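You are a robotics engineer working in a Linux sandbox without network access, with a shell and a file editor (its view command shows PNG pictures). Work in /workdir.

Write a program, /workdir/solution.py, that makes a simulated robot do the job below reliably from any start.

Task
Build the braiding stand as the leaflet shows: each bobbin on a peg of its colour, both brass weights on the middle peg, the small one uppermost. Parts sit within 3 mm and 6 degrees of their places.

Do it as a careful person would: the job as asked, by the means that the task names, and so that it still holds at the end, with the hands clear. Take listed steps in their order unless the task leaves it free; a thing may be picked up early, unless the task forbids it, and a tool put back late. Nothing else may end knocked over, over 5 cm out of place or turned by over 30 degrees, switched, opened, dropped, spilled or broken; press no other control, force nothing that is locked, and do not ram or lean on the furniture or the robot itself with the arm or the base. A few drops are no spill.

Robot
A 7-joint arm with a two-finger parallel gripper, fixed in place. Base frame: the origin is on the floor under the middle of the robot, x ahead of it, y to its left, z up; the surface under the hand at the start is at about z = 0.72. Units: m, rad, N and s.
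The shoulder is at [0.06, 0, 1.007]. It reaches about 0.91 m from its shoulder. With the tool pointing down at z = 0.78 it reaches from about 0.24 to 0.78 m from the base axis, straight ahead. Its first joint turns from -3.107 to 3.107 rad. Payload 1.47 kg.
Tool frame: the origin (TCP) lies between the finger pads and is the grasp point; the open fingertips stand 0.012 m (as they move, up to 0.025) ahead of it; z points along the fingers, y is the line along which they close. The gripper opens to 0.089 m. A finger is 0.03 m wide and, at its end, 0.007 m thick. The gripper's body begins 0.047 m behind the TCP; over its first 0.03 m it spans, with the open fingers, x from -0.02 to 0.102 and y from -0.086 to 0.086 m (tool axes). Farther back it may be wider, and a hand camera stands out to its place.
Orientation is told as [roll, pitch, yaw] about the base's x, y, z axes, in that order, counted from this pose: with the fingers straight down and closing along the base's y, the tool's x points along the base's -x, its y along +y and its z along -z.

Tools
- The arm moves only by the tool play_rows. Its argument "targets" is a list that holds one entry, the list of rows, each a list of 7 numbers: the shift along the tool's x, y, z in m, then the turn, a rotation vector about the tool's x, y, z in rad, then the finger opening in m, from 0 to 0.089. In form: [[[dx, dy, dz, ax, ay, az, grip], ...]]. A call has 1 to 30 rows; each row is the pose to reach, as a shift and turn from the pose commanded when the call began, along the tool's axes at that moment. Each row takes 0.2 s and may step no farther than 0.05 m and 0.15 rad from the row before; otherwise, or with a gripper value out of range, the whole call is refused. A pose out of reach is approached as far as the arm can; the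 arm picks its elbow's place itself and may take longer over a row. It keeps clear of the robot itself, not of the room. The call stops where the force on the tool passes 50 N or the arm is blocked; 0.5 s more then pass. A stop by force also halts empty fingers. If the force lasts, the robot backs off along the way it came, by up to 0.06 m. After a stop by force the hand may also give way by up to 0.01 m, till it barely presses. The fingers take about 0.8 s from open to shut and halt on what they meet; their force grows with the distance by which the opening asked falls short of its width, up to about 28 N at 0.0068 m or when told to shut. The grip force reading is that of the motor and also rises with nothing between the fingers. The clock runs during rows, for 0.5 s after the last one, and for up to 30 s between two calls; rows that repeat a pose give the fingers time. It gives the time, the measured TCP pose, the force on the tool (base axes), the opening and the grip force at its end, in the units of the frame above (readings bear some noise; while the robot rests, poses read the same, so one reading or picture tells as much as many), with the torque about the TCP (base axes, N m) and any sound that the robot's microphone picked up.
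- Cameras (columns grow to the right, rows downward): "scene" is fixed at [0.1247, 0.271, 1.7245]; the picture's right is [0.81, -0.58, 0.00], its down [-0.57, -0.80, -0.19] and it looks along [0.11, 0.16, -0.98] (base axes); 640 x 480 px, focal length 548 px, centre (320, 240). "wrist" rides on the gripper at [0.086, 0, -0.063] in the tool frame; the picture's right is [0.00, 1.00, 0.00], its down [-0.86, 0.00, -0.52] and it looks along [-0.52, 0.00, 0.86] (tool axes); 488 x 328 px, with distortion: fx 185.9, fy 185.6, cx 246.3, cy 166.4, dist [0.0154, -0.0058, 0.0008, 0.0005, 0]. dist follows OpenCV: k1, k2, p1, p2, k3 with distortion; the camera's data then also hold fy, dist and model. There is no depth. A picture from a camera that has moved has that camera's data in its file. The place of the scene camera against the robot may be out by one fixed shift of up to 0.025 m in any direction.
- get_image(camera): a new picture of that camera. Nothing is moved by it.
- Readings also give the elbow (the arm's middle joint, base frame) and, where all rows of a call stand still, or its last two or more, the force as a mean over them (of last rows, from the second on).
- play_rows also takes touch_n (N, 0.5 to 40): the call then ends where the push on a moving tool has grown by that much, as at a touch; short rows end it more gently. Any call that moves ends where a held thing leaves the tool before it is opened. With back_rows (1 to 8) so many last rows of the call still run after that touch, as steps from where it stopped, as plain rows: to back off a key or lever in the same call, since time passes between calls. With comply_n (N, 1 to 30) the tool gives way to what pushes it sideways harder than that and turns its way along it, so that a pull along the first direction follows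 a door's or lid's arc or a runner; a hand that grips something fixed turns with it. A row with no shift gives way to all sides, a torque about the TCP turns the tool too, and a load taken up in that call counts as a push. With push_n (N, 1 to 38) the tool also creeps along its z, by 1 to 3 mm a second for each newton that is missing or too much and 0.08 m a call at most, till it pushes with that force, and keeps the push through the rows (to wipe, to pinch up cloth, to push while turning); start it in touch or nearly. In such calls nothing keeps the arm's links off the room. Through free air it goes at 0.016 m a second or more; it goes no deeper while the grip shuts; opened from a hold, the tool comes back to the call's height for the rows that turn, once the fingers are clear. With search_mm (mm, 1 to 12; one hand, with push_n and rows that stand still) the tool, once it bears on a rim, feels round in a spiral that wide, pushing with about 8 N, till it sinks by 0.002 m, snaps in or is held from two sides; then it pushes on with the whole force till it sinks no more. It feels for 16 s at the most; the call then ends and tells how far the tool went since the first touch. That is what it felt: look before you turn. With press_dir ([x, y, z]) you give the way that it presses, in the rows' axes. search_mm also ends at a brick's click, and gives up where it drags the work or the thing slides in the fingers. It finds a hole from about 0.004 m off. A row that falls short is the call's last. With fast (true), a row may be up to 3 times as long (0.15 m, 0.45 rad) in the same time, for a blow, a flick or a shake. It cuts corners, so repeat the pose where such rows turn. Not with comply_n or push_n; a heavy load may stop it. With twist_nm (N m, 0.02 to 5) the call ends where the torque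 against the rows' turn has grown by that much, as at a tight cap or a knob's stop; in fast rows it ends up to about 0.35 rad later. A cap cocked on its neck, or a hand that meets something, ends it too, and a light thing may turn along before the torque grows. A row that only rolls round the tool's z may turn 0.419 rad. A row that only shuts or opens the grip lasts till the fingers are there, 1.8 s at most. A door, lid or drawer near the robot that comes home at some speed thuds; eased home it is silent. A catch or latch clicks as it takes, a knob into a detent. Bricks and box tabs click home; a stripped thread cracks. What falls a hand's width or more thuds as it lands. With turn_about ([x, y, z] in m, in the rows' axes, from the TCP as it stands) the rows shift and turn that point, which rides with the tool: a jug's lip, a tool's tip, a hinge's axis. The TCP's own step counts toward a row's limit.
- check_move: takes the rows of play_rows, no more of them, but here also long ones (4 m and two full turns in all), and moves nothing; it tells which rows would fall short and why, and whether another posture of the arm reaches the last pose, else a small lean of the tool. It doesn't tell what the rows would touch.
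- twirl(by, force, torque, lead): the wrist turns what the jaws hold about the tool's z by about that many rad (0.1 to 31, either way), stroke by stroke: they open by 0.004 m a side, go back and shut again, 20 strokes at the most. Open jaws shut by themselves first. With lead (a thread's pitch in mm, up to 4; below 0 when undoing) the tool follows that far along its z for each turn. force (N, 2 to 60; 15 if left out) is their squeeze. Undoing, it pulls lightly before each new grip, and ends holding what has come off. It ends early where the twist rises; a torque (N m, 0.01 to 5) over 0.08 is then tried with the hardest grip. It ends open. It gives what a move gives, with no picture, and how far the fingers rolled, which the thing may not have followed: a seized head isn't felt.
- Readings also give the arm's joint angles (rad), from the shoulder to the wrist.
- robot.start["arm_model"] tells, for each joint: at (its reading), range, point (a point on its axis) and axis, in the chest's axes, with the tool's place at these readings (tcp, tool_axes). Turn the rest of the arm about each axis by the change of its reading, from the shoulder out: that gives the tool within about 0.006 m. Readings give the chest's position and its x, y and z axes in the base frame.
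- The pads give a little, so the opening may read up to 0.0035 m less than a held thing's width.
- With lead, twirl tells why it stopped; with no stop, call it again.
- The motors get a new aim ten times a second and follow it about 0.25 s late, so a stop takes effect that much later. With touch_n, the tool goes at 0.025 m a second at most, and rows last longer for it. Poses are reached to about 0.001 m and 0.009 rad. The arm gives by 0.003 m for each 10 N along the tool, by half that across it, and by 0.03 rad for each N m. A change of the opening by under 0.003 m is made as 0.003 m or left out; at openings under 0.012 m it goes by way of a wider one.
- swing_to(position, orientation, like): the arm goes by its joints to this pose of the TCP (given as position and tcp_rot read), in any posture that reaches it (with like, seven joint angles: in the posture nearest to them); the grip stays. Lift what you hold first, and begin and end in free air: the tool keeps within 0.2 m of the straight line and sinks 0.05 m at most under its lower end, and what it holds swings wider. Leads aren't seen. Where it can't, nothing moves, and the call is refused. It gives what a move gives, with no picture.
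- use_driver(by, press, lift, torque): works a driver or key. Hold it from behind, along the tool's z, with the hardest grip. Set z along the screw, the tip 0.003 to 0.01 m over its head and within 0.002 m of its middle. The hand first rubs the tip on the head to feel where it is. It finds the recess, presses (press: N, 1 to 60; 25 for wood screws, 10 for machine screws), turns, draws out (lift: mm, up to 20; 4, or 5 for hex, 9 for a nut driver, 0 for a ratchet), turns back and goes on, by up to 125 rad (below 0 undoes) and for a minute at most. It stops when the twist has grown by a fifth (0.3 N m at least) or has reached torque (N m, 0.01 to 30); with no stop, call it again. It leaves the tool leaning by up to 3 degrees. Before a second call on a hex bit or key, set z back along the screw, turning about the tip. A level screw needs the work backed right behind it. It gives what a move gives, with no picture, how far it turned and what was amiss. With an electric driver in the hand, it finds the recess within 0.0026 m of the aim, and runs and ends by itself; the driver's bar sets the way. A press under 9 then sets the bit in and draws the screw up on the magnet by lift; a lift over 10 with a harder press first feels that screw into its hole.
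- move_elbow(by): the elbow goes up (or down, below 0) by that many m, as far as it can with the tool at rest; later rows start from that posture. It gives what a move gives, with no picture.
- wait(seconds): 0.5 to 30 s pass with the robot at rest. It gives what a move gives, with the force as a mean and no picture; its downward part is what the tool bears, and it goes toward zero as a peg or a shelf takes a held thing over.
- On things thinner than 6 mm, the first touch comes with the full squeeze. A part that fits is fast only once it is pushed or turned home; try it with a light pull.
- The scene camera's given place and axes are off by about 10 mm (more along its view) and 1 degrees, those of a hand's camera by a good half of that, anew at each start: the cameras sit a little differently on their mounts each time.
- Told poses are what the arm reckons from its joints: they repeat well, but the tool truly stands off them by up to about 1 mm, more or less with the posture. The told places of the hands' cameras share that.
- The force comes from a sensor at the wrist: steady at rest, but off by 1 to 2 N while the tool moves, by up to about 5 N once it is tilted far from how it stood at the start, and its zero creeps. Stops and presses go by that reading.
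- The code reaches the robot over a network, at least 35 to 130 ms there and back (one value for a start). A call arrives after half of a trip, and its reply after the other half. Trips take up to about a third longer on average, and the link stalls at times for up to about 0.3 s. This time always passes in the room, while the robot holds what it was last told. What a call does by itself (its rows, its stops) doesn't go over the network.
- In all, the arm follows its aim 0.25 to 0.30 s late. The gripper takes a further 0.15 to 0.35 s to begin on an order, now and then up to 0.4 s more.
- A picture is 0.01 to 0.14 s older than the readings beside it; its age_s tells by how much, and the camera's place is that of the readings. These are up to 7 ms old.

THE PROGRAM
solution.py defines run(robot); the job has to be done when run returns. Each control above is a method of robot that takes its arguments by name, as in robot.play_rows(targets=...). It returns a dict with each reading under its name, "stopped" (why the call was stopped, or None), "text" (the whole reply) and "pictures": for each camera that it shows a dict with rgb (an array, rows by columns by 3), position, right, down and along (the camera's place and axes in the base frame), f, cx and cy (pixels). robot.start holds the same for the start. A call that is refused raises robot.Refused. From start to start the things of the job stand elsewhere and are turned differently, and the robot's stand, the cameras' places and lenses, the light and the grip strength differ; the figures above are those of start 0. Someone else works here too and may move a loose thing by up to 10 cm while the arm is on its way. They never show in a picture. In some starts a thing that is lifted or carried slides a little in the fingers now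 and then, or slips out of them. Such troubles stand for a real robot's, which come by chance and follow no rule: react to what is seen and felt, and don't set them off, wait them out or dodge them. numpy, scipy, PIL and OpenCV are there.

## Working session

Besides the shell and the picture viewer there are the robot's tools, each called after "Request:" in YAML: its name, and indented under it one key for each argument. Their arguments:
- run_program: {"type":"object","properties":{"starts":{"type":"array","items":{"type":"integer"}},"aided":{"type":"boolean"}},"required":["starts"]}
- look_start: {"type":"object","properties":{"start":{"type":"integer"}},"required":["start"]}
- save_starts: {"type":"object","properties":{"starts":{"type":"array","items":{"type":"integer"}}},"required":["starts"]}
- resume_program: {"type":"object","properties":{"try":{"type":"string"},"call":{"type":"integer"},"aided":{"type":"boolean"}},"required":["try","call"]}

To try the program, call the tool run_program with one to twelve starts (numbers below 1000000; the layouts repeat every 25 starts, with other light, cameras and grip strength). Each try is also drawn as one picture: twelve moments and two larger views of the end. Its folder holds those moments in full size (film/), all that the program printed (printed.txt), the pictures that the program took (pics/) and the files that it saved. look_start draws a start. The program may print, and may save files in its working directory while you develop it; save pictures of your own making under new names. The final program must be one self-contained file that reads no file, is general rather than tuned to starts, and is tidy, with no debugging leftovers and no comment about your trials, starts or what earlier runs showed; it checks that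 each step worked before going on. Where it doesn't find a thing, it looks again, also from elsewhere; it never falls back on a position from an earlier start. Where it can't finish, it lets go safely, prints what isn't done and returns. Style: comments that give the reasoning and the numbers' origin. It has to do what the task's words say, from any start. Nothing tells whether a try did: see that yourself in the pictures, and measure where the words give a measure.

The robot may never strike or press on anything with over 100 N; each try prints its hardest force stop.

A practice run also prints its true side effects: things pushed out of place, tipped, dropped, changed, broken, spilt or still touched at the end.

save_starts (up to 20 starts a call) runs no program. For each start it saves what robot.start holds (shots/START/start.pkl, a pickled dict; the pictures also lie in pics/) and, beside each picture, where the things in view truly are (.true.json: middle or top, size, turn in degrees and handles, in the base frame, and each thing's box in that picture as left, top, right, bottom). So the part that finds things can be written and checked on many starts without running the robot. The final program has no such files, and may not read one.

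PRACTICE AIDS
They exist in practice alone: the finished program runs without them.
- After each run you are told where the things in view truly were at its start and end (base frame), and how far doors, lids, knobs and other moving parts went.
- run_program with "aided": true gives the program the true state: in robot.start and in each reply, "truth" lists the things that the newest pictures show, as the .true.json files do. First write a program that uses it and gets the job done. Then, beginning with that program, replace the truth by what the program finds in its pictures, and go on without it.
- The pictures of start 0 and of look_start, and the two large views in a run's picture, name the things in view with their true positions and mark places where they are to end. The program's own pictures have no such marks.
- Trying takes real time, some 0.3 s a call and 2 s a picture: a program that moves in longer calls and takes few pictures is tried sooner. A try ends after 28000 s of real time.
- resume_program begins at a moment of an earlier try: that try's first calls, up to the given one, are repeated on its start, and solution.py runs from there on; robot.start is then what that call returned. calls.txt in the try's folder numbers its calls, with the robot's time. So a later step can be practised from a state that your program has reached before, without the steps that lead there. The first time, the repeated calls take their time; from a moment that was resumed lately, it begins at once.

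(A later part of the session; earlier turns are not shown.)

Request:
run_program:
  starts: [65,67,68,69,70,71,72,74,75,76,79,80]
  aided: true

```text
start 65: the program ran to its end; ended at 571 s after 325 calls; force stops 0; side effects: none; picture: runs/024_start65/film.png
truly, at the start (base frame, m): braiding stand base middle [0.445, 0.117, 0.747], turned -93.0 degrees; large counterweight middle [0.471, 0.344, 0.726], turned -55.0 degrees; small counterweight middle [0.274, 0.156, 0.726], turned -6.0 degrees; red braiding bobbin middle [0.54, -0.123, 0.738], turned -50.0 degrees; red braiding bobbin middle [0.291, -0.139, 0.738], turned 168.0 degrees; yellow braiding bobbin middle [0.366, -0.045, 0.738], turned 120.0 degrees; yellow braiding bobbin middle [0.295, -0.026, 0.738], turned -20.0 degrees; blue braiding bobbin middle [0.61, -0.08, 0.738], turned 105.0 degrees; blue braiding bobbin middle [0.446, -0.149, 0.738], turned -113.0 degrees; green braiding bobbin middle [0.357, -0.155, 0.738], turned 12.0 degrees; green braiding bobbin middle [0.443, -0.058, 0.738], turned 108.0 degrees; braiding stand leg middle [0.557, 0.341, 0.821], turned -88.0 degrees; braiding stand leg middle [0.617, 0.343, 0.821], turned -88.0 degrees; braiding stand leg middle [0.559, 0.273, 0.821], turned -88.0 degrees; braiding stand leg middle [0.619, 0.275, 0.821], turned -88.0 degrees; braiding stand top middle [0.323, 0.388, 0.742], turned -136.0 degrees
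truly, at the end (base frame, m): braiding stand base middle [0.445, 0.117, 0.747], turned -93.0 degrees; red braiding bobbin middle [0.368, 0.152, 0.762], turned -4.0 degrees; red braiding bobbin middle [0.365, 0.092, 0.762], turned -6.0 degrees; yellow braiding bobbin middle [0.41, 0.042, 0.762], turned -144.0 degrees; blue braiding bobbin middle [0.524, 0.142, 0.762], turned 132.0 degrees; blue braiding bobbin middle [0.52, 0.083, 0.762], turned 12.0 degrees; green braiding bobbin middle [0.479, 0.193, 0.762], turned -22.0 degrees; green braiding bobbin middle [0.42, 0.197, 0.762], turned 135.0 degrees; braiding stand leg middle [0.405, 0.162, 0.819], turned -73.0 degrees; braiding stand leg middle [0.489, 0.157, 0.819], turned -122.0 degrees; braiding stand leg middle [0.4, 0.078, 0.819], turned -92.0 degrees; braiding stand leg middle [0.484, 0.073, 0.819], turned -114.0 degrees; braiding stand top middle [0.444, 0.118, 0.903], turned 177.0 degrees; leg block middle [0.588, 0.308, 0.733], turned -88.0 degrees; rest block middle [0.332, 0.335, 0.727], turned -104.0 degrees; leaflet middle [0.777, 0.054, 0.853], turned -85.0 degrees
Looking again: stopped in row 14: the held thing left the tool
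The stand is built.

start 67: the program ran to its end; ended at 528 s after 313 calls; force stops 0; side effects: braid leg1 is still touched; picture: runs/024_start67/film.png
truly, at the start (base frame, m): braiding stand base middle [0.356, 0.409, 0.747], turned -66.0 degrees; large counterweight middle [0.187, 0.274, 0.726], turned 127.0 degrees; small counterweight middle [0.168, 0.345, 0.726], turned 92.0 degrees; red braiding bobbin middle [0.747, 0.332, 0.738], turned 145.0 degrees; red braiding bobbin middle [0.378, 0.148, 0.738], turned -58.0 degrees; yellow braiding bobbin middle [0.256, 0.225, 0.738], turned -84.0 degrees; yellow braiding bobbin middle [0.562, 0.314, 0.738], turned 119.0 degrees; blue braiding bobbin middle [0.499, 0.253, 0.738], turned 77.0 degrees; blue braiding bobbin middle [0.471, 0.164, 0.738], turned 90.0 degrees; green braiding bobbin middle [0.682, 0.299, 0.738], turned -92.0 degrees; green braiding bobbin middle [0.505, 0.057, 0.738], turned -107.0 degrees; braiding stand leg middle [0.195, 0.649, 0.821], turned -55.0 degrees; braiding stand leg middle [0.244, 0.683, 0.821], turned -55.0 degrees; braiding stand leg middle [0.233, 0.593, 0.821], turned -55.0 degrees; braiding stand leg middle [0.283, 0.628, 0.821], turned -55.0 degrees; braiding stand top middle [0.081, 0.519, 0.739], turned -58.0 degrees
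truly, at the end (base frame, m): braiding stand base middle [0.356, 0.409, 0.747], turned -66.0 degrees; large counterweight middle [0.356, 0.409, 0.75], turned -149.0 degrees; small counterweight middle [0.356, 0.409, 0.763], turned 97.0 degrees; red braiding bobbin middle [0.273, 0.405, 0.762], turned -141.0 degrees; red braiding bobbin middle [0.296, 0.35, 0.762], turned 105.0 degrees; yellow braiding bobbin middle [0.415, 0.35, 0.762], turned -161.0 degrees; yellow braiding bobbin middle [0.36, 0.326, 0.762], turned 63.0 degrees; blue braiding bobbin middle [0.415, 0.467, 0.762], turned 171.0 degrees; blue braiding bobbin middle [0.439, 0.413, 0.762], turned 111.0 degrees; green braiding bobbin middle [0.297, 0.468, 0.762], turned -29.0 degrees; green braiding bobbin middle [0.352, 0.492, 0.762], turned -34.0 degrees; braiding stand leg middle [0.378, 0.464, 0.819], turned -42.0 degrees; braiding stand leg middle [0.225, 0.632, 0.944], turned -47.0 degrees; braiding stand leg middle [0.411, 0.387, 0.819], turned -82.0 degrees; braiding stand leg middle [0.334, 0.353, 0.819], turned -71.0 degrees; braiding stand top middle [0.081, 0.519, 0.739], turned -58.0 degrees
Looking again: the leg has left the pads
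Looking again: stopped in row 4: the arm was blocked
Looking again: the leg has left the pads
Looking again: the leg has left the pads
Looking again: the leg has left the pads
Looking again: the leg has left the pads
Looking again: the leg has left the pads
Looking again: the leg has left the pads
Looking again: the leg has left the pads
Looking again: the leg has left the pads
Looking again: the leg has left the pads
Looking again: the leg has left the pads
Not fitted: 1 x leg, 1 x top

start 68: the program ran to its end; ended at 1083 s after 502 calls; force stops 0; side effects: none; picture: runs/024_start68/film.png
truly, at the start (base frame, m): braiding stand base middle [0.428, 0.393, 0.747], turned -45.0 degrees; large counterweight middle [0.558, 0.478, 0.726], turned 26.0 degrees; small counterweight middle [0.326, 0.218, 0.726], turned 154.0 degrees; red braiding bobbin middle [0.509, 0.125, 0.738], turned -138.0 degrees; red braiding bobbin middle [0.726, 0.311, 0.738], turned -64.0 degrees; yellow braiding bobbin middle [0.442, 0.185, 0.738], turned 167.0 degrees; yellow braiding bobbin middle [0.491, 0.023, 0.738], turned 163.0 degrees; blue braiding bobbin middle [0.365, 0.175, 0.738], turned 120.0 degrees; blue braiding bobbin middle [0.642, 0.26, 0.738], turned 156.0 degrees; green braiding bobbin middle [0.544, 0.074, 0.738], turned 73.0 degrees; green braiding bobbin middle [0.7, 0.197, 0.738], turned -171.0 degrees; braiding stand leg middle [0.245, 0.637, 0.821], turned -53.0 degrees; braiding stand leg middle [0.293, 0.673, 0.821], turned -53.0 degrees; braiding stand leg middle [0.287, 0.583, 0.821], turned -53.0 degrees; braiding stand leg middle [0.334, 0.619, 0.821], turned -53.0 degrees; braiding stand top middle [0.155, 0.497, 0.739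], turned -82.0 degrees
truly, at the end (base frame, m): braiding stand base middle [0.428, 0.393, 0.747], turned -45.0 degrees; large counterweight middle [0.427, 0.393, 0.75], turned 1.0 degrees; small counterweight middle [0.428, 0.393, 0.763], turned -112.0 degrees; red braiding bobbin middle [0.394, 0.316, 0.762], turned 128.0 degrees; red braiding bobbin middle [0.351, 0.359, 0.762], turned -89.0 degrees; yellow braiding bobbin middle [0.461, 0.317, 0.762], turned -148.0 degrees; yellow braiding bobbin middle [0.504, 0.359, 0.762], turned 158.0 degrees; blue braiding bobbin middle [0.504, 0.427, 0.762], turned 145.0 degrees; blue braiding bobbin middle [0.461, 0.469, 0.762], turned 141.0 degrees; green braiding bobbin middle [0.394, 0.469, 0.762], turned 177.0 degrees; green braiding bobbin middle [0.351, 0.427, 0.762], turned -71.0 degrees; braiding stand leg middle [0.245, 0.637, 0.821], turned -53.0 degrees; braiding stand leg middle [0.293, 0.673, 0.821], turned -53.0 degrees; braiding stand leg middle [0.485, 0.614, 0.73], turned 51.0 degrees; braiding stand top middle [0.155, 0.497, 0.739], turned -82.0 degrees; leaflet middle [0.615, 0.643, 0.853], turned -50.0 degrees
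Looking again: stopped in row 9: the held thing left the tool
Looking again: a pose is out of reach
Looking again: a pose is out of reach
Looking again: a pose is out of reach
Looking again: a pose is out of reach
Looking again: a pose is out of reach
Looking again: a pose is out of reach
Looking again: a pose is out of reach
Looking again: a pose is out of reach
Looking again: a pose is out of reach
Looking again: a pose is out of reach
Looking again: a pose is out of reach
Not fitted: 3 x leg, 1 x top

start 69: the program ran to its end; ended at 638 s after 368 calls; force stops 0; side effects: none; picture: runs/024_start69/film.png
truly, at the start (base frame, m): braiding stand base middle [0.48, -0.025, 0.747], turned -90.0 degrees; large counterweight middle [0.31, -0.144, 0.726], turned 164.0 degrees; small counterweight middle [0.405, 0.118, 0.726], turned 161.0 degrees; red braiding bobbin middle [0.309, -0.417, 0.738], turned -110.0 degrees; red braiding bobbin middle [0.388, -0.331, 0.738], turned -53.0 degrees; yellow braiding bobbin middle [0.425, -0.183, 0.738], turned 112.0 degrees; yellow braiding bobbin middle [0.621, -0.331, 0.738], turned -83.0 degrees; blue braiding bobbin middle [0.287, 0.005, 0.738], turned 114.0 degrees; blue braiding bobbin middle [0.484, -0.209, 0.738], turned 8.0 degrees; green braiding bobbin middle [0.599, -0.172, 0.738], turned 67.0 degrees; green braiding bobbin middle [0.459, -0.268, 0.738], turned -7.0 degrees; braiding stand leg middle [0.562, 0.226, 0.821], turned -105.0 degrees; braiding stand leg middle [0.62, 0.211, 0.821], turned -105.0 degrees; braiding stand leg middle [0.545, 0.161, 0.821], turned -105.0 degrees; braiding stand leg middle [0.603, 0.145, 0.821], turned -105.0 degrees; braiding stand top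 middle [0.364, 0.269, 0.743], turned 176.0 degrees
truly, at the end (base frame, m): 
Looking again: the bobbin has shifted in the fingers
Looking again: stopped in row 2: the held thing left the tool
Looking again: the bobbin has shifted in the fingers
The stand is built.

start 70: the program ran to its end; ended at 546 s after 328 calls; force stops 0; side effects: none; picture: runs/024_start70/film.png
truly, at the start (base frame, m): braiding stand base middle [0.448, 0.038, 0.747], turned -91.0 degrees; large counterweight middle [0.467, 0.234, 0.726], turned 113.0 degrees; small counterweight middle [0.284, -0.076, 0.726], turned 55.0 degrees; red braiding bobbin middle [0.411, -0.167, 0.738], turned -23.0 degrees; red braiding bobbin middle [0.284, -0.015, 0.738], turned 71.0 degrees; yellow braiding bobbin middle [0.299, -0.179, 0.738], turned 131.0 degrees; yellow braiding bobbin middle [0.295, 0.054, 0.738], turned 120.0 degrees; blue braiding bobbin middle [0.511, -0.297, 0.738], turned -145.0 degrees; blue braiding bobbin middle [0.39, -0.272, 0.738], turned 173.0 degrees; green braiding bobbin middle [0.598, -0.165, 0.738], turned 79.0 degrees; green braiding bobbin middle [0.607, -0.042, 0.738], turned -46.0 degrees; braiding stand leg middle [0.54, 0.261, 0.821], turned -78.0 degrees; braiding stand leg middle [0.599, 0.273, 0.821], turned -78.0 degrees; braiding stand leg middle [0.554, 0.195, 0.821], turned -78.0 degrees; braiding stand leg middle [0.613, 0.207, 0.821], turned -78.0 degrees; braiding stand top middle [0.294, 0.291, 0.74], turned -72.0 degrees
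truly, at the end (base frame, m): braiding stand base middle [0.448, 0.038, 0.747], turned -91.0 degrees; red braiding bobbin middle [0.371, 0.07, 0.762], turned 116.0 degrees; red braiding bobbin middle [0.369, 0.01, 0.762], turned 110.0 degrees; yellow braiding bobbin middle [0.477, -0.04, 0.762], turned 150.0 degrees; yellow braiding bobbin middle [0.416, -0.039, 0.762], turned -141.0 degrees; blue braiding bobbin middle [0.527, 0.067, 0.762], turned -106.0 degrees; blue braiding bobbin middle [0.526, 0.007, 0.762], turned -138.0 degrees; green braiding bobbin middle [0.42, 0.117, 0.762], turned -161.0 degrees; braiding stand leg middle [0.407, 0.081, 0.819], turned -109.0 degrees; braiding stand leg middle [0.491, 0.079, 0.819], turned -110.0 degrees; braiding stand leg middle [0.406, -0.003, 0.819], turned -89.0 degrees; braiding stand leg middle [0.49, -0.004, 0.819], turned -109.0 degrees; braiding stand top middle [0.449, 0.038, 0.903], turned 179.0 degrees; leaflet middle [0.773, -0.089, 0.853], turned -91.0 degrees; leg block middle [0.576, 0.234, 0.733], turned -78.0 degrees; rest block middle [0.356, 0.253, 0.727], turned -59.0 degrees
The stand is built.

start 71: the program ran to its end; ended at 657 s after 349 calls; force stops 0; side effects: none; picture: runs/024_start71/film.png
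truly, at the start (base frame, m): braiding stand base middle [0.338, 0.465, 0.747], turned 59.0 degrees; large counterweight middle [0.12, 0.396, 0.726], turned -96.0 degrees; small counterweight middle [0.391, 0.286, 0.726], turned -22.0 degrees; red braiding bobbin middle [0.453, 0.267, 0.738], turned 34.0 degrees; red braiding bobbin middle [0.426, 0.209, 0.738], turned 143.0 degrees; yellow braiding bobbin middle [0.54, 0.235, 0.738], turned 102.0 degrees; yellow braiding bobbin middle [0.636, 0.396, 0.738], turned 18.0 degrees; blue braiding bobbin middle [0.477, 0.375, 0.738], turned 21.0 degrees; blue braiding bobbin middle [0.559, 0.348, 0.738], turned 116.0 degrees; green braiding bobbin middle [0.492, 0.097, 0.738], turned -172.0 degrees; green braiding bobbin middle [0.615, 0.318, 0.738], turned -87.0 degrees; braiding stand leg middle [0.219, 0.717, 0.821], turned -58.0 degrees; braiding stand leg middle [0.27, 0.749, 0.821], turned -58.0 degrees; braiding stand leg middle [0.256, 0.66, 0.821], turned -58.0 degrees; braiding stand leg middle [0.306, 0.692, 0.821], turned -58.0 degrees; braiding stand top middle [0.088, 0.614, 0.74], turned 151.0 degrees
truly, at the end (base frame, m): braiding stand base middle [0.337, 0.464, 0.747], turned 59.0 degrees; red braiding bobbin middle [0.42, 0.449, 0.762], turned 34.0 degrees; red braiding bobbin middle [0.388, 0.398, 0.762], turned 113.0 degrees; yellow braiding bobbin middle [0.403, 0.515, 0.762], turned -119.0 degrees; yellow braiding bobbin middle [0.352, 0.546, 0.762], turned 17.0 degrees; blue braiding bobbin middle [0.286, 0.529, 0.762], turned 62.0 degrees; blue braiding bobbin middle [0.255, 0.478, 0.762], turned -146.0 degrees; green braiding bobbin middle [0.322, 0.382, 0.762], turned 108.0 degrees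; braiding stand leg middle [0.395, 0.478, 0.819], turned -69.0 degrees; braiding stand leg middle [0.323, 0.521, 0.819], turned -68.0 degrees; braiding stand leg middle [0.352, 0.406, 0.819], turned -69.0 degrees; braiding stand leg middle [0.28, 0.45, 0.819], turned -68.0 degrees; braiding stand top middle [0.337, 0.464, 0.903], turned 59.0 degrees; rest block middle [0.131, 0.563, 0.727], turned -63.0 degrees; leg block middle [0.263, 0.705, 0.733], turned -58.0 degrees; leaflet middle [0.594, 0.653, 0.853], turned -43.0 degrees
Looking again: the small weight is not where it was
Looking again: the small weight is not where it was
The stand is built.

start 72: the program ran to its end; ended at 453 s after 285 calls; force stops 0; side effects: none; picture: runs/024_start72/film.png
truly, at the start (base frame, m): braiding stand base middle [0.412, 0.318, 0.747], turned -42.0 degrees; large counterweight middle [0.275, 0.23, 0.726], turned 163.0 degrees; small counterweight middle [0.574, 0.357, 0.726], turned -26.0 degrees; red braiding bobbin middle [0.534, 0.202, 0.738], turned -122.0 degrees; red braiding bobbin middle [0.669, 0.188, 0.738], turned 146.0 degrees; yellow braiding bobbin middle [0.615, 0.297, 0.738], turned 140.0 degrees; yellow braiding bobbin middle [0.494, 0.16, 0.738], turned -162.0 degrees; blue braiding bobbin middle [0.733, 0.139, 0.738], turned -15.0 degrees; blue braiding bobbin middle [0.645, 0.131, 0.738], turned -169.0 degrees; green braiding bobbin middle [0.631, 0.051, 0.738], turned -171.0 degrees; green braiding bobbin middle [0.453, 0.063, 0.738], turned -66.0 degrees; braiding stand leg middle [0.283, 0.547, 0.821], turned -49.0 degrees; braiding stand leg middle [0.328, 0.586, 0.821], turned -49.0 degrees; braiding stand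 leg middle [0.327, 0.496, 0.821], turned -49.0 degrees; braiding stand leg middle [0.373, 0.535, 0.821], turned -49.0 degrees; braiding stand top middle [0.157, 0.422, 0.743], turned -146.0 degrees
truly, at the end (base frame, m): braiding stand base middle [0.412, 0.318, 0.747], turned -42.0 degrees; red braiding bobbin middle [0.381, 0.24, 0.762], turned 145.0 degrees; red braiding bobbin middle [0.337, 0.281, 0.762], turned 94.0 degrees; yellow braiding bobbin middle [0.45, 0.244, 0.762], turned 125.0 degrees; yellow braiding bobbin middle [0.49, 0.288, 0.762], turned -84.0 degrees; blue braiding bobbin middle [0.443, 0.396, 0.762], turned 2.0 degrees; blue braiding bobbin middle [0.487, 0.356, 0.762], turned 118.0 degrees; green braiding bobbin middle [0.374, 0.393, 0.762], turned -118.0 degrees; braiding stand leg middle [0.353, 0.316, 0.819], turned -71.0 degrees; braiding stand leg middle [0.409, 0.377, 0.819], turned -71.0 degrees; braiding stand leg middle [0.415, 0.259, 0.819], turned -71.0 degrees; braiding stand leg middle [0.471, 0.321, 0.819], turned -81.0 degrees; braiding stand top middle [0.412, 0.319, 0.903], turned 138.0 degrees; leg block middle [0.328, 0.541, 0.733], turned -49.0 degrees; rest block middle [0.182, 0.43, 0.727], turned -33.0 degrees; leaflet middle [0.659, 0.495, 0.853], turned -42.0 degrees
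The stand is built.

start 74: the program ran to its end; ended at 1215 s after 787 calls; force stops 0; side effects: none; picture: runs/024_start74/film.png
truly, at the start (base frame, m): braiding stand base middle [0.433, 0.47, 0.747], turned -48.0 degrees; large counterweight middle [0.357, 0.262, 0.726], turned -94.0 degrees; small counterweight middle [0.433, 0.197, 0.726], turned 87.0 degrees; red braiding bobbin middle [0.601, 0.332, 0.738], turned -154.0 degrees; red braiding bobbin middle [0.255, 0.36, 0.738], turned 73.0 degrees; yellow braiding bobbin middle [0.54, 0.299, 0.738], turned 141.0 degrees; yellow braiding bobbin middle [0.535, 0.21, 0.738], turned 85.0 degrees; blue braiding bobbin middle [0.621, 0.246, 0.738], turned 25.0 degrees; blue braiding bobbin middle [0.766, 0.493, 0.738], turned 54.0 degrees; green braiding bobbin middle [0.59, 0.155, 0.738], turned -96.0 degrees; green braiding bobbin middle [0.481, 0.242, 0.738], turned 142.0 degrees; braiding stand leg middle [0.273, 0.667, 0.821], turned -33.0 degrees; braiding stand leg middle [0.306, 0.718, 0.821], turned -33.0 degrees; braiding stand leg middle [0.33, 0.63, 0.821], turned -33.0 degrees; braiding stand leg middle [0.363, 0.68, 0.821], turned -33.0 degrees; braiding stand top middle [0.189, 0.547, 0.743], turned 46.0 degrees
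truly, at the end (base frame, m): braiding stand base middle [0.434, 0.47, 0.747], turned -48.0 degrees; large counterweight middle [0.435, 0.47, 0.75], turned -8.0 degrees; small counterweight middle [0.434, 0.471, 0.763], turned 40.0 degrees; red braiding bobbin middle [0.356, 0.441, 0.762], turned -169.0 degrees; red braiding bobbin middle [0.396, 0.396, 0.762], turned 25.0 degrees; yellow braiding bobbin middle [0.508, 0.432, 0.762], turned -158.0 degrees; yellow braiding bobbin middle [0.464, 0.392, 0.762], turned 116.0 degrees; blue braiding bobbin middle [0.512, 0.5, 0.762], turned 126.0 degrees; blue braiding bobbin middle [0.472, 0.544, 0.762], turned 107.0 degrees; green braiding bobbin middle [0.405, 0.548, 0.762], turned -34.0 degrees; green braiding bobbin middle [0.36, 0.509, 0.762], turned -166.0 degrees; braiding stand leg middle [0.375, 0.474, 0.819], turned -61.0 degrees; braiding stand leg middle [0.438, 0.53, 0.819], turned -61.0 degrees; braiding stand leg middle [0.431, 0.411, 0.819], turned -61.0 degrees; braiding stand leg middle [0.494, 0.467, 0.819], turned -61.0 degrees; braiding stand top middle [0.435, 0.47, 0.903], turned 41.0 degrees
Looking again: the bobbin doesn't go into its fit
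Looking again: the bobbin doesn't go into its fit
Looking again: the bobbin is not where it was
The stand is built.

start 75: the program ran to its end; ended at 461 s after 281 calls; force stops 0; side effects: none; picture: runs/024_start75/film.png
truly, at the start (base frame, m): braiding stand base middle [0.282, 0.475, 0.747], turned -45.0 degrees; large counterweight middle [0.132, 0.376, 0.726], turned -17.0 degrees; small counterweight middle [0.361, 0.153, 0.726], turned -127.0 degrees; red braiding bobbin middle [0.407, 0.225, 0.738], turned 155.0 degrees; red braiding bobbin middle [0.561, 0.367, 0.738], turned -135.0 degrees; yellow braiding bobbin middle [0.586, 0.294, 0.738], turned -27.0 degrees; yellow braiding bobbin middle [0.215, 0.298, 0.738], turned -57.0 degrees; blue braiding bobbin middle [0.501, 0.318, 0.738], turned 89.0 degrees; blue braiding bobbin middle [0.264, 0.22, 0.738], turned 33.0 degrees; green braiding bobbin middle [0.503, 0.428, 0.738], turned 48.0 degrees; green braiding bobbin middle [0.39, 0.319, 0.738], turned -133.0 degrees; braiding stand leg middle [0.138, 0.65, 0.821], turned -20.0 degrees; braiding stand leg middle [0.158, 0.707, 0.821], turned -20.0 degrees; braiding stand leg middle [0.202, 0.627, 0.821], turned -20.0 degrees; braiding stand leg middle [0.222, 0.684, 0.821], turned -20.0 degrees; braiding stand top middle [0.017, 0.564, 0.743], turned -31.0 degrees
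truly, at the end (base frame, m): braiding stand base middle [0.282, 0.475, 0.747], turned -45.0 degrees; red braiding bobbin middle [0.249, 0.398, 0.762], turned -29.0 degrees; red braiding bobbin middle [0.207, 0.44, 0.762], turned -88.0 degrees; yellow braiding bobbin middle [0.317, 0.399, 0.762], turned 69.0 degrees; blue braiding bobbin middle [0.316, 0.552, 0.762], turned 44.0 degrees; blue braiding bobbin middle [0.358, 0.509, 0.762], turned 149.0 degrees; green braiding bobbin middle [0.205, 0.508, 0.762], turned 133.0 degrees; green braiding bobbin middle [0.247, 0.551, 0.762], turned -178.0 degrees; braiding stand leg middle [0.223, 0.474, 0.819], turned -54.0 degrees; braiding stand leg middle [0.282, 0.535, 0.819], turned -55.0 degrees; braiding stand leg middle [0.283, 0.415, 0.819], turned -44.0 degrees; braiding stand leg middle [0.342, 0.475, 0.819], turned -54.0 degrees; braiding stand top middle [0.282, 0.475, 0.903], turned -44.0 degrees; leg block middle [0.18, 0.667, 0.733], turned -20.0 degrees; rest block middle [0.017, 0.563, 0.727], turned -31.0 degrees; leaflet middle [0.548, 0.65, 0.853], turned -43.0 degrees
The stand is built.

start 76: the program ran to its end; ended at 543 s after 308 calls; force stops 0; side effects: none; picture: runs/024_start76/film.png
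truly, at the start (base frame, m): braiding stand base middle [0.392, 0.357, 0.747], turned -45.0 degrees; large counterweight middle [0.194, 0.31, 0.726], turned -118.0 degrees; small counterweight middle [0.489, 0.097, 0.726], turned 156.0 degrees; red braiding bobbin middle [0.708, 0.266, 0.738], turned -159.0 degrees; red braiding bobbin middle [0.364, 0.182, 0.738], turned 73.0 degrees; yellow braiding bobbin middle [0.682, 0.193, 0.738], turned 16.0 degrees; yellow braiding bobbin middle [0.503, -0.003, 0.738], turned 128.0 degrees; blue braiding bobbin middle [0.47, 0.039, 0.738], turned -35.0 degrees; blue braiding bobbin middle [0.601, 0.328, 0.738], turned 73.0 degrees; green braiding bobbin middle [0.37, 0.065, 0.738], turned -24.0 degrees; green braiding bobbin middle [0.576, 0.147, 0.738], turned -87.0 degrees; braiding stand leg middle [0.248, 0.572, 0.821], turned -45.0 degrees; braiding stand leg middle [0.29, 0.615, 0.821], turned -45.0 degrees; braiding stand leg middle [0.296, 0.524, 0.821], turned -45.0 degrees; braiding stand leg middle [0.338, 0.567, 0.821], turned -45.0 degrees; braiding stand top middle [0.104, 0.437, 0.74], turned 166.0 degrees
truly, at the end (base frame, m): braiding stand base middle [0.392, 0.357, 0.747], turned -45.0 degrees; red braiding bobbin middle [0.316, 0.323, 0.762], turned 168.0 degrees; red braiding bobbin middle [0.358, 0.281, 0.762], turned 8.0 degrees; yellow braiding bobbin middle [0.426, 0.281, 0.762], turned 39.0 degrees; yellow braiding bobbin middle [0.469, 0.324, 0.762], turned -149.0 degrees; blue braiding bobbin middle [0.468, 0.391, 0.762], turned 20.0 degrees; blue braiding bobbin middle [0.427, 0.434, 0.762], turned 88.0 degrees; green braiding bobbin middle [0.316, 0.391, 0.762], turned -19.0 degrees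; green braiding bobbin middle [0.359, 0.434, 0.762], turned -42.0 degrees; braiding stand leg middle [0.333, 0.357, 0.819], turned -70.0 degrees; braiding stand leg middle [0.393, 0.417, 0.819], turned -70.0 degrees; braiding stand leg middle [0.392, 0.298, 0.819], turned -77.0 degrees; braiding stand leg middle [0.452, 0.357, 0.819], turned -70.0 degrees; braiding stand top middle [0.392, 0.358, 0.903], turned 135.0 degrees; leg block middle [0.293, 0.569, 0.733], turned -45.0 degrees; leaflet middle [0.589, 0.554, 0.853], turned -45.0 degrees
Looking again: the bobbin is not where it was
The stand is built.

start 79: the program ran to its end; ended at 639 s after 347 calls; force stops 0; side effects: none; picture: runs/024_start79/film.png
truly, at the start (base frame, m): braiding stand base middle [0.355, 0.419, 0.747], turned -48.0 degrees; large counterweight middle [0.164, 0.401, 0.726], turned 64.0 degrees; small counterweight middle [0.211, 0.347, 0.726], turned -37.0 degrees; red braiding bobbin middle [0.568, 0.342, 0.738], turned 118.0 degrees; red braiding bobbin middle [0.538, 0.5, 0.738], turned -45.0 degrees; yellow braiding bobbin middle [0.71, 0.379, 0.738], turned -152.0 degrees; yellow braiding bobbin middle [0.453, 0.255, 0.738], turned 163.0 degrees; blue braiding bobbin middle [0.598, 0.233, 0.738], turned 113.0 degrees; blue braiding bobbin middle [0.418, 0.562, 0.738], turned 112.0 degrees; green braiding bobbin middle [0.524, 0.117, 0.738], turned 113.0 degrees; green braiding bobbin middle [0.498, 0.192, 0.738], turned -152.0 degrees; braiding stand leg middle [0.242, 0.662, 0.821], turned -55.0 degrees; braiding stand leg middle [0.291, 0.696, 0.821], turned -55.0 degrees; braiding stand leg middle [0.28, 0.606, 0.821], turned -55.0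 degrees; braiding stand leg middle [0.33, 0.64, 0.821], turned -55.0 degrees; braiding stand top middle [0.123, 0.568, 0.738], turned -41.0 degrees
truly, at the end (base frame, m): braiding stand base middle [0.355, 0.419, 0.747], turned -48.0 degrees; red braiding bobbin middle [0.318, 0.345, 0.762], turned 69.0 degrees; red braiding bobbin middle [0.278, 0.389, 0.762], turned 39.0 degrees; yellow braiding bobbin middle [0.386, 0.342, 0.762], turned -179.0 degrees; blue braiding bobbin middle [0.393, 0.495, 0.762], turned -132.0 degrees; blue braiding bobbin middle [0.433, 0.45, 0.762], turned 134.0 degrees; green braiding bobbin middle [0.281, 0.457, 0.762], turned -174.0 degrees; green braiding bobbin middle [0.325, 0.498, 0.762], turned -100.0 degrees; braiding stand leg middle [0.296, 0.422, 0.819], turned -83.0 degrees; braiding stand leg middle [0.358, 0.479, 0.819], turned -83.0 degrees; braiding stand leg middle [0.353, 0.36, 0.819], turned -73.0 degrees; braiding stand leg middle [0.415, 0.417, 0.819], turned -71.0 degrees; braiding stand top middle [0.355, 0.42, 0.903], turned -47.0 degrees; rest block middle [0.191, 0.504, 0.727], turned -43.0 degrees; leg block middle [0.286, 0.651, 0.733], turned -55.0 degrees; leaflet middle [0.584, 0.689, 0.853], turned -41.0 degrees
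Looking again: stopped in row 4: the held thing left the tool
Looking again: stopped in row 8: the held thing left the tool
The stand is built.

start 80: the program ran to its end; ended at 466 s after 284 calls; force stops 0; side effects: none; picture: runs/024_start80/film.png
truly, at the start (base frame, m): braiding stand base middle [0.359, 0.414, 0.747], turned 59.0 degrees; large counterweight middle [0.187, 0.313, 0.726], turned -84.0 degrees; small counterweight middle [0.265, 0.19, 0.726], turned 50.0 degrees; red braiding bobbin middle [0.474, 0.153, 0.738], turned 163.0 degrees; red braiding bobbin middle [0.656, 0.295, 0.738], turned -43.0 degrees; yellow braiding bobbin middle [0.527, 0.27, 0.738], turned 159.0 degrees; yellow braiding bobbin middle [0.305, 0.225, 0.738], turned 71.0 degrees; blue braiding bobbin middle [0.259, 0.277, 0.738], turned 148.0 degrees; blue braiding bobbin middle [0.475, 0.038, 0.738], turned 4.0 degrees; green braiding bobbin middle [0.569, 0.167, 0.738], turned -159.0 degrees; green braiding bobbin middle [0.426, 0.112, 0.738], turned 113.0 degrees; braiding stand leg middle [0.205, 0.619, 0.821], turned -39.0 degrees; braiding stand leg middle [0.243, 0.666, 0.821], turned -39.0 degrees; braiding stand leg middle [0.258, 0.577, 0.821], turned -39.0 degrees; braiding stand leg middle [0.296, 0.623, 0.821], turned -39.0 degrees; braiding stand top middle [0.106, 0.526, 0.74], turned -138.0 degrees
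truly, at the end (base frame, m): braiding stand base middle [0.359, 0.414, 0.747], turned 59.0 degrees; red braiding bobbin middle [0.411, 0.348, 0.762], turned -74.0 degrees; yellow braiding bobbin middle [0.375, 0.497, 0.762], turned 117.0 degrees; yellow braiding bobbin middle [0.426, 0.465, 0.762], turned 90.0 degrees; blue braiding bobbin middle [0.277, 0.429, 0.762], turned 118.0 degrees; blue braiding bobbin middle [0.309, 0.481, 0.762], turned 83.0 degrees; green braiding bobbin middle [0.293, 0.363, 0.762], turned -20.0 degrees; green braiding bobbin middle [0.345, 0.332, 0.762], turned 22.0 degrees; braiding stand leg middle [0.302, 0.4, 0.819], turned -61.0 degrees; braiding stand leg middle [0.346, 0.472, 0.819], turned -50.0 degrees; braiding stand leg middle [0.374, 0.356, 0.819], turned -60.0 degrees; braiding stand leg middle [0.417, 0.428, 0.819], turned -70.0 degrees; braiding stand top middle [0.359, 0.414, 0.903], turned 149.0 degrees; rest block middle [0.178, 0.516, 0.727], turned -56.0 degrees; leg block middle [0.251, 0.621, 0.733], turned -39.0 degrees; leaflet middle [0.643, 0.553, 0.853], turned -52.0 degrees
The stand is built.
```

```bash
cd /workdir; n=$(grep -n "PRINT" runs/024_start67/dev.txt | head -1 | cut -d: -f1); sed -n "$((n-9)),$((n+26))p" runs/024_start67/dev.txt | cut -c1-190
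```

```text
 428.9 #250 1 reach<pick [244.0, 682.6, 943.2] F [1.1, 0.4, -0.4] w 36.4 q6 0.74  
 431.5 #251 6 shift<pick [243.8, 682.9, 893.1] F [1.1, 0.4, -0.2] w 36.4 q6 0.64  
 431.5 #252 PIC 76 look<follow<pick
 431.5      fit leg locate 0.93 moved [-0.0, 0.2, 0.0] turn [0.0, -0.0, 0.0]
 433.1 #253 1 set_grip<pick [244.0, 682.9, 893.3] F [1.2, 0.3, -0.3] w 18.7 q6 0.64  
 434.5 #254 4 shift<pick [243.7, 682.8, 938.4] F [1.0, 0.3, -0.9] w 11.7 q6 0.73  
 438.4 #255 16 travel<put [299.8, 431.1, 934.6] F [1.3, 0.4, -0.8] w 11.7 q [0.6, -0.1, 0.5, 2.4, 0.3, 0.5, -0.5]  
 438.4 #256 PIC 77 look<measure<line_up<put
 438.4      true held - believed [0.5, 0.4, -41.5] tilt 0 braiding stand leg
 438.4 PRINT Looking again: the leg has left the pads
 439.5 #257 2 shift<rise_to<put_back [300.7, 430.2, 964.1] F [1.0, 0.4, -0.9] w 11.7 q6 0.57  
 443.1 #258 15 travel<put_back [242.0, 687.3, 947.3] F [1.7, 3.2, 13.2] w 12.0 q [1.0, 0.6, 0.4, 1.5, -0.4, 0.7, 0.3]  
 445.1 #259 4 reach<put_back [247.9, 687.6, 938.0] F [4.5, 7.3, 32.1] w 12.0 q6 0.69 STOP stopped in row 4: the arm was blocked; the commanded pose is now the m 
 445.1 PRINT Looking again: stopped in row 4: the arm was blocked
 446.1 #260 2 shift<rise_to<put_back [246.7, 688.1, 967.9] F [1.2, 0.5, -0.9] w 11.7 q6 0.76  
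 447.9 #261 6 travel<put_back [243.9, 684.4, 936.2] F [1.4, 1.0, 3.2] w 11.7 q [1.0, 0.6, 0.4, 1.5, -0.4, 0.7, 0.3]  
 449.2 #262 3 reach<put_back [245.7, 687.7, 934.6] F [3.4, 5.2, 18.9] w 11.7 q6 0.68  
 449.2   == PRESS seat [243.3, 682.5, 728.0] tilt 0.43 twist -0.09
 450.4 #263 3 shift<press_home<put_back [241.9, 679.0, 937.3] F [3.8, 6.5, 22.0] w 11.7 q6 0.65  
 452.2 #264 23 shift<press_home<put_back [243.0, 681.2, 937.0] F [1.2, -0.1, 0.6] w 11.7 q6 0.65 STOP stopped in row 6: the force on the tool changed by as much as was aske 
 452.2 PRINT Looking again: the leg has left the pads
 453.3 #265 2 shift<rise_to<put_back [241.7, 679.9, 966.6] F [1.2, 0.5, -0.9] w 11.7 q6 0.71  
 455.4 #266 6 travel<put_back [243.4, 684.0, 934.3] F [1.4, 1.2, 1.2] w 11.7 q [1.0, 0.6, 0.4, 1.5, -0.4, 0.7, 0.3]  
 456.6 #267 3 reach<put_back [245.4, 687.3, 932.8] F [3.2, 5.0, 16.2] w 11.7 q6 0.69  
 456.6   == PRESS seat [243.3, 682.5, 728.0] tilt 0.42 twist -0.08
 457.8 #268 3 shift<press_home<put_back [243.0, 680.5, 935.4] F [3.7, 6.5, 18.6] w 11.7 q6 0.66  
 459.6 #269 22 shift<press_home<put_back [243.1, 681.7, 935.0] F [1.6, 0.5, 0.9] w 11.7 q6 0.66 STOP stopped in row 6: the force on the tool changed by as much as was aske 
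 459.6 PRINT Looking again: the leg has left the pads
 460.6 #270 2 shift<rise_to<put_back [242.5, 681.1, 964.2] F [1.1, 0.2, -1.1] w 11.7 q6 0.72  
 462.5 #271 6 travel<put_back [244.5, 683.4, 932.9] F [1.1, 0.1, -0.8] w 11.7 q [1.0, 0.6, 0.4, 1.5, -0.4, 0.7, 0.3]  
 463.7 #272 3 reach<put_back [244.4, 687.0, 931.2] F [2.8, 3.9, 11.9] w 11.7 q6 0.69  
 463.7   == PRESS seat [243.3, 682.5, 728.0] tilt 0.42 twist -0.08
 464.9 #273 3 shift<press_home<put_back [242.2, 680.8, 933.8] F [3.3, 5.6, 14.0] w 11.7 q6 0.66  
 466.8 #274 21 shift<press_home<put_back [242.7, 682.7, 933.0] F [1.4, 0.5, 0.1] w 11.7 q6 0.66 STOP stopped in row 6: the force on the tool changed by as much as was aske 
 466.8 PRINT Looking again: the leg has left the pads
 467.8 #275 2 shift<rise_to<put_back [242.3, 681.8, 962.9] F [1.1, 0.3, -1.1] w 11.7 q6 0.72  
```

```bash
cd /workdir && n=$(grep -n "PRINT" runs/024_start68/dev.txt | head -1 | cut -d: -f1); sed -n "$((n-4)),$((n+62))p" runs/024_start68/dev.txt | grep -v "survey" | sed -E 's/ F \[[^]]*\]//' | cut -c1-200
```

```text
 374.9      fit leg locate 0.8 moved [-0.3, 0.1, 0.0] turn [0.0, 0.0, -0.0]
 376.3 #219 1 set_grip<pick [334.1, 619.3, 893.0] w 18.8 q6 0.73  
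 377.7 #220 4 shift<pick [333.1, 619.5, 938.4] w 18.8 q6 0.81  
 379.9 #221 16 travel<put [435.5, 496.3, 989.0] w 0.0 q [1.9, 0.5, -1.2, 1.8, 0.7, 0.8, -0.5] STOP stopped in row 9: the held thing left the tool; the commanded pose is  
 379.9 PRINT Looking again: stopped in row 9: the held thing left the tool
 381.1 #222 1 set_grip<release<put_back [435.4, 496.4, 988.9] w 12.0 q6 0.82  
 383.0 #223 6 shift<release<put_back [435.9, 495.9, 1039.1] w 12.0 q6 0.93  
 389.6 #226 1 shift<rise_to<unwind [498.6, 98.4, 1029.3] w 88.8 q6 0.73  
 390.8 #227 3 reach<unwind<view_from [499.5, 97.6, 1110.6] w 88.8 q6 0.96  
 425.0      fit base follow_base 0.81 moved [0.3, -0.0, -0.0] turn [-0.0, 0.0, -0.1]
 425.0 STOCK [('top', 0.154, 0.498), ('leg', 0.292, 0.675), ('leg', 0.245, 0.638), ('legL', 0.485, 0.616, 0.728)]
 425.0 ==== PICK leg [556.9, 557.9, 728.9] r 0.75
 439.5 #245 20 travel<pick [457.0, 564.8, 988.8] w 37.2 q [0.7, 1.1, 0.4, 0.4, 0.1, 1.7, -1.5] row 10 (row 10: the arm is stretched; short by 0.027 m and 0.017 rad)  
 440.3 #246 2 shift<rise_to<unwind [455.8, 563.9, 992.4] w 37.2 q6 1.68 row 1 (row 1: the arm is stretched; short by 0.012 m and 0.0 rad)  
 442.8 #247 9 reach<unwind<pick [317.9, 368.5, 1110.1] w 37.2 q6 1.53  
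 445.6 #248 swing_to unwind<pick<move [318.4, 368.0, 1109.8] w 37.2 q [0.9, -0.5, 0.0, 2.3, 0.0, 0.8, -0.0]  
 449.2 #249 29 travel<pick [416.8, 578.5, 1110.3] w 37.2 q [0.9, 0.9, -0.1, 0.4, 0.4, 1.7, -1.2] row 14 (row 14: the arm is stretched; short by 0.014 m and 0.07 rad)  
 449.2 PRINT Looking again: a pose is out of reach
 450.4 #250 1 set_grip<release<put_back [417.0, 578.4, 1110.2] w 49.2 q6 1.69  
 451.2 #251 6 shift<release<put_back [415.1, 577.3, 1113.5] w 49.2 q6 1.71 row 1 (row 1: the arm is stretched; short by 0.007 m and 0.0 rad)  
 487.9      fit base follow_base 0.83 moved [0.0, 0.1, -0.0] turn [-0.0, 0.0, 0.6]
 487.9 STOCK [('top', 0.154, 0.498), ('leg', 0.293, 0.675), ('leg', 0.245, 0.638), ('legL', 0.485, 0.616, 0.728)]
 487.9 ==== PICK leg [557.2, 558.0, 728.4] r 0.75
 502.2 #270 20 travel<pick [470.4, 550.8, 989.9] w 36.8 q [0.8, 1.0, 0.1, 0.4, 0.3, 1.7, -1.6] row 10 (row 10: the arm is stretched; short by 0.026 m and 0.017 rad)  
 503.2 #271 2 shift<rise_to<unwind [469.3, 548.9, 996.6] w 36.8 q6 1.68 row 1 (row 1: the arm is stretched; short by 0.009 m and 0.0 rad)  
 505.7 #272 9 reach<unwind<pick [329.2, 360.6, 1109.1] w 36.8 q6 1.52  
 508.4 #273 swing_to unwind<pick<move [328.3, 360.4, 1110.1] w 36.8 q [0.9, -0.5, 0.0, 2.3, 0.0, 0.8, -0.0]  
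 512.1 #274 29 travel<pick [436.8, 562.5, 1110.4] w 36.8 q [0.9, 0.9, -0.1, 0.4, 0.4, 1.7, -1.2] row 14 (row 14: the arm is stretched; short by 0.014 m and 0.07 rad)  
 512.1 PRINT Looking again: a pose is out of reach
 513.3 #275 1 set_grip<release<put_back [436.8, 562.5, 1110.6] w 48.8 q6 1.70  
```

```bash
cd /workdir && grep -nE "PICK|PRINT|HOME" runs/024_start74/dev.txt | sed -n '1,30p' | cut -c1-110; n=$(grep -n "HOME False" runs/024_start74/dev.txt | head -1 | cut -d: -f1); sed -n "$((n-34)),$((n+9))p" runs/024_start74/dev.txt | grep -v "PIC " | cut -c1-135
```

```text
24:  39.2 ==== PICK large weight [356.5, 262.2, 720.0] r 0.4
63:  97.2   == HOME True large weight calls 10 off [0.3, 0.3, 20.1]
69: 100.2 ==== PICK small weight [432.8, 196.5, 720.0] r 0.42
99: 121.8   == HOME True small weight calls 2 off [-0.5, 0.0, -0.8]
105: 124.7 ==== PICK bobbin [766.6, 492.7, 720.0] r 0.86
154: 174.1   == HOME False bobbin calls 21 off [-2.0, -3.9, 21.9]
194: 204.8   == HOME False bobbin calls 21 off [-3.2, -2.2, 21.6]
235: 236.6   == HOME False bobbin calls 22 off [-1.3, -2.6, 22.1]
268: 267.5   == HOME False bobbin calls 22 off [-1.9, -3.4, 21.8]
294: 289.3   == HOME False bobbin calls 15 off [-0.8, -0.9, 21.3]
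327: 320.0   == HOME False bobbin calls 22 off [-2.0, -2.6, 21.8]
358: 339.4   == HOME False bobbin calls 12 off [-0.9, -0.3, 22.0]
398: 369.8   == HOME False bobbin calls 21 off [-0.5, -2.3, 22.7]
400: 370.8 PRINT Looking again: the bobbin doesn't go into its fit
430: 424.6 ==== PICK bobbin [759.3, 489.7, 720.0] r 0.85
481: 493.8   == HOME False bobbin calls 22 off [-0.9, -1.8, 20.4]
513: 522.7   == HOME False bobbin calls 21 off [-1.3, -2.6, 20.5]
554: 554.3   == HOME False bobbin calls 22 off [-2.3, -3.1, 20.4]
595: 585.9   == HOME False bobbin calls 22 off [-1.6, -3.0, 20.4]
628: 616.2   == HOME False bobbin calls 22 off [-1.5, -2.9, 21.0]
669: 647.6   == HOME False bobbin calls 22 off [-0.9, -3.0, 20.8]
710: 679.2   == HOME False bobbin calls 22 off [-0.8, -3.5, 21.0]
751: 710.8   == HOME False bobbin calls 22 off [-0.5, -4.4, 20.5]
753: 711.9 PRINT Looking again: the bobbin doesn't go into its fit
783: 765.0 ==== PICK bobbin [755.5, 489.5, 720.0] r 0.85
813: 808.2   == HOME True bobbin calls 2 off [0.1, 0.8, -0.7]
819: 811.1 ==== PICK bobbin [601.5, 331.0, 720.0] r 0.63
823: 814.6 PRINT Looking again: the bobbin is not where it was
853: 886.4 ==== PICK bobbin [621.8, 385.4, 720.0] r 0.68
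882: 933.3   == HOME True bobbin calls 1 off [-0.2, 0.1, 0.7]
 143.5      fit bobbin measure_held 0.96 moved [-0.2, 0.6, 2.5] turn [18.5, 16.8, 0.0]
 143.5      held change [3.0, -0.3, -4.4] [0.2, -220.1, 0.0]
 143.5      fit base follow_base 0.99 moved [0.5, -0.1, 0.0] turn [0.0, 0.0, 1.8]
 145.8 #73 4 reach<line_up<put [480.4, 532.9, 805.0] F [0.1, 0.7, -1.3] w 33.6 q6 1.18  
 145.8      true held - believed [1.4, -2.3, 2.1] tilt 13 blue braiding bobbin
 145.8      fit bobbin measure_held 0.96 moved [0.2, 0.4, 0.2] turn [0.0, 0.0, -0.0]
 145.8      fit bobbin measure_held 0.96 moved [0.5, 0.1, -0.8] turn [0.0, 0.0, -0.0]
 145.8      fit bobbin measure_held 0.96 moved [0.6, -0.1, -1.1] turn [-16.3, -14.4, -0.0]
 145.8      held change [0.1, -0.4, 0.2] [-0.0, -0.0, -0.0]
 145.8      fit base follow_base 0.94 moved [0.1, 0.2, 0.0] turn [-0.0, 0.0, -0.8]
 147.1 #75 3 reach<line_up<put [481.4, 531.7, 803.5] F [-0.2, 0.8, -1.1] w 33.6 q6 1.18  
 147.1   == PRESS seat [471.9, 543.8, 744.0] tilt 0.63 twist 1.4
 148.9 #76 14 shift<press_home<put [481.4, 531.4, 799.5] F [-0.4, -0.1, 0.0] w 33.6 q6 1.17 STOP stopped in row 6: the force on the too
 150.3 #77 4 shift<press_home<put [481.5, 531.6, 799.4] F [-0.7, -0.3, 2.3] w 33.6 q6 1.17  
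 151.5 #78 2 shift<press_home<put [481.1, 530.9, 799.5] F [-0.7, 1.5, -0.2] w 33.6 q6 1.17  
 152.9 #79 12 shift<press_home<put [481.4, 530.8, 799.5] F [-0.6, 0.7, 0.0] w 33.6 q6 1.17 STOP stopped in row 4: the force on the tool
 154.2 #80 4 shift<press_home<put [481.5, 531.1, 799.5] F [-0.8, 0.5, 2.4] w 33.6 q6 1.18  
 155.2 #81 2 shift<press_home<put [481.4, 531.2, 799.6] F [-0.3, 0.9, -0.2] w 33.6 q6 1.18  
 156.7 #82 12 shift<press_home<put [481.5, 531.1, 799.4] F [-0.5, 0.8, 0.2] w 33.6 q6 1.18 STOP stopped in row 4: the force on the tool
 158.0 #83 4 shift<press_home<put [481.6, 531.1, 799.3] F [-0.9, -0.1, 2.4] w 33.6 q6 1.18  
 159.0 #84 2 shift<press_home<put [481.3, 530.4, 799.5] F [-0.1, 1.8, 0.4] w 33.6 q6 1.17  
 160.4 #85 12 shift<press_home<put [481.4, 530.3, 799.4] F [-0.4, 0.9, 0.4] w 33.6 q6 1.17 STOP stopped in row 4: the force on the tool
 161.8 #86 4 shift<press_home<put [481.3, 530.7, 799.5] F [-0.9, 0.2, 2.7] w 33.6 q6 1.18  
 162.7 #87 2 shift<press_home<put [480.5, 529.8, 799.7] F [-0.7, 0.4, -0.1] w 33.6 q6 1.17  
 164.1 #88 12 shift<press_home<put [480.6, 529.8, 799.6] F [-0.3, 0.4, 0.0] w 33.6 q6 1.16 STOP stopped in row 4: the force on the tool
 165.5 #89 4 shift<press_home<put [480.7, 529.9, 799.5] F [-0.8, -0.4, 2.4] w 33.6 q6 1.16  
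 166.5 #90 2 shift<press_home<put [480.4, 529.2, 799.5] F [-0.2, 1.5, 0.4] w 33.6 q6 1.16  
 167.9 #91 12 shift<press_home<put [480.5, 529.0, 799.4] F [-0.5, 0.5, 0.3] w 33.6 q6 1.16 STOP stopped in row 4: the force on the tool
 169.3 #92 4 shift<press_home<put [480.2, 529.4, 799.5] F [-0.6, 0.1, 2.6] w 33.6 q6 1.15  
 170.3 #93 2 shift<press_home<put [479.9, 528.7, 799.7] F [-0.2, 1.7, 0.2] w 33.6 q6 1.15  
 171.7 #94 12 shift<press_home<put [480.0, 528.4, 799.6] F [0.1, 0.7, 0.3] w 33.6 q6 1.15 STOP stopped in row 4: the force on the tool 
 173.1 #95 4 shift<press_home<put [480.1, 528.7, 799.6] F [-0.7, 0.2, 2.7] w 33.6 q6 1.16  
 174.1 #96 2 shift<press_home<put [479.7, 528.1, 799.7] F [0.2, 2.3, 0.2] w 33.6 q6 1.16  
 174.1   == HOME False bobbin calls 21 off [-2.0, -3.9, 21.9]
 175.1 #97 2 shift<put [479.7, 528.1, 803.6] F [0.2, 0.2, -1.2] w 33.6 q6 1.16  
 175.1      true held - believed [1.0, -2.9, 2.2] tilt 13 blue braiding bobbin
 175.1      fit bobbin measure_held 0.96 moved [-0.1, -0.3, 0.1] turn [0.0, 0.0, 0.0]
 175.1      fit bobbin measure_held 0.96 moved [-0.1, -0.3, 0.1] turn [0.0, 0.0, 0.0]
 175.1      fit bobbin measure_held 0.96 moved [-0.2, -0.2, 0.0] turn [1.6, 1.0, -0.0]
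 175.1      held change [-0.1, 0.3, 0.1] [-0.0, -0.0, 0.0]
 175.1      fit base follow_base 0.95 moved [0.2, -0.2, 0.0] turn [-0.0, 0.0, 0.3]
 176.5 #99 3 reach<line_up<put [481.9, 531.6, 804.5] F [0.0, 0.6, -1.2] w 33.6 q6 1.17  
```

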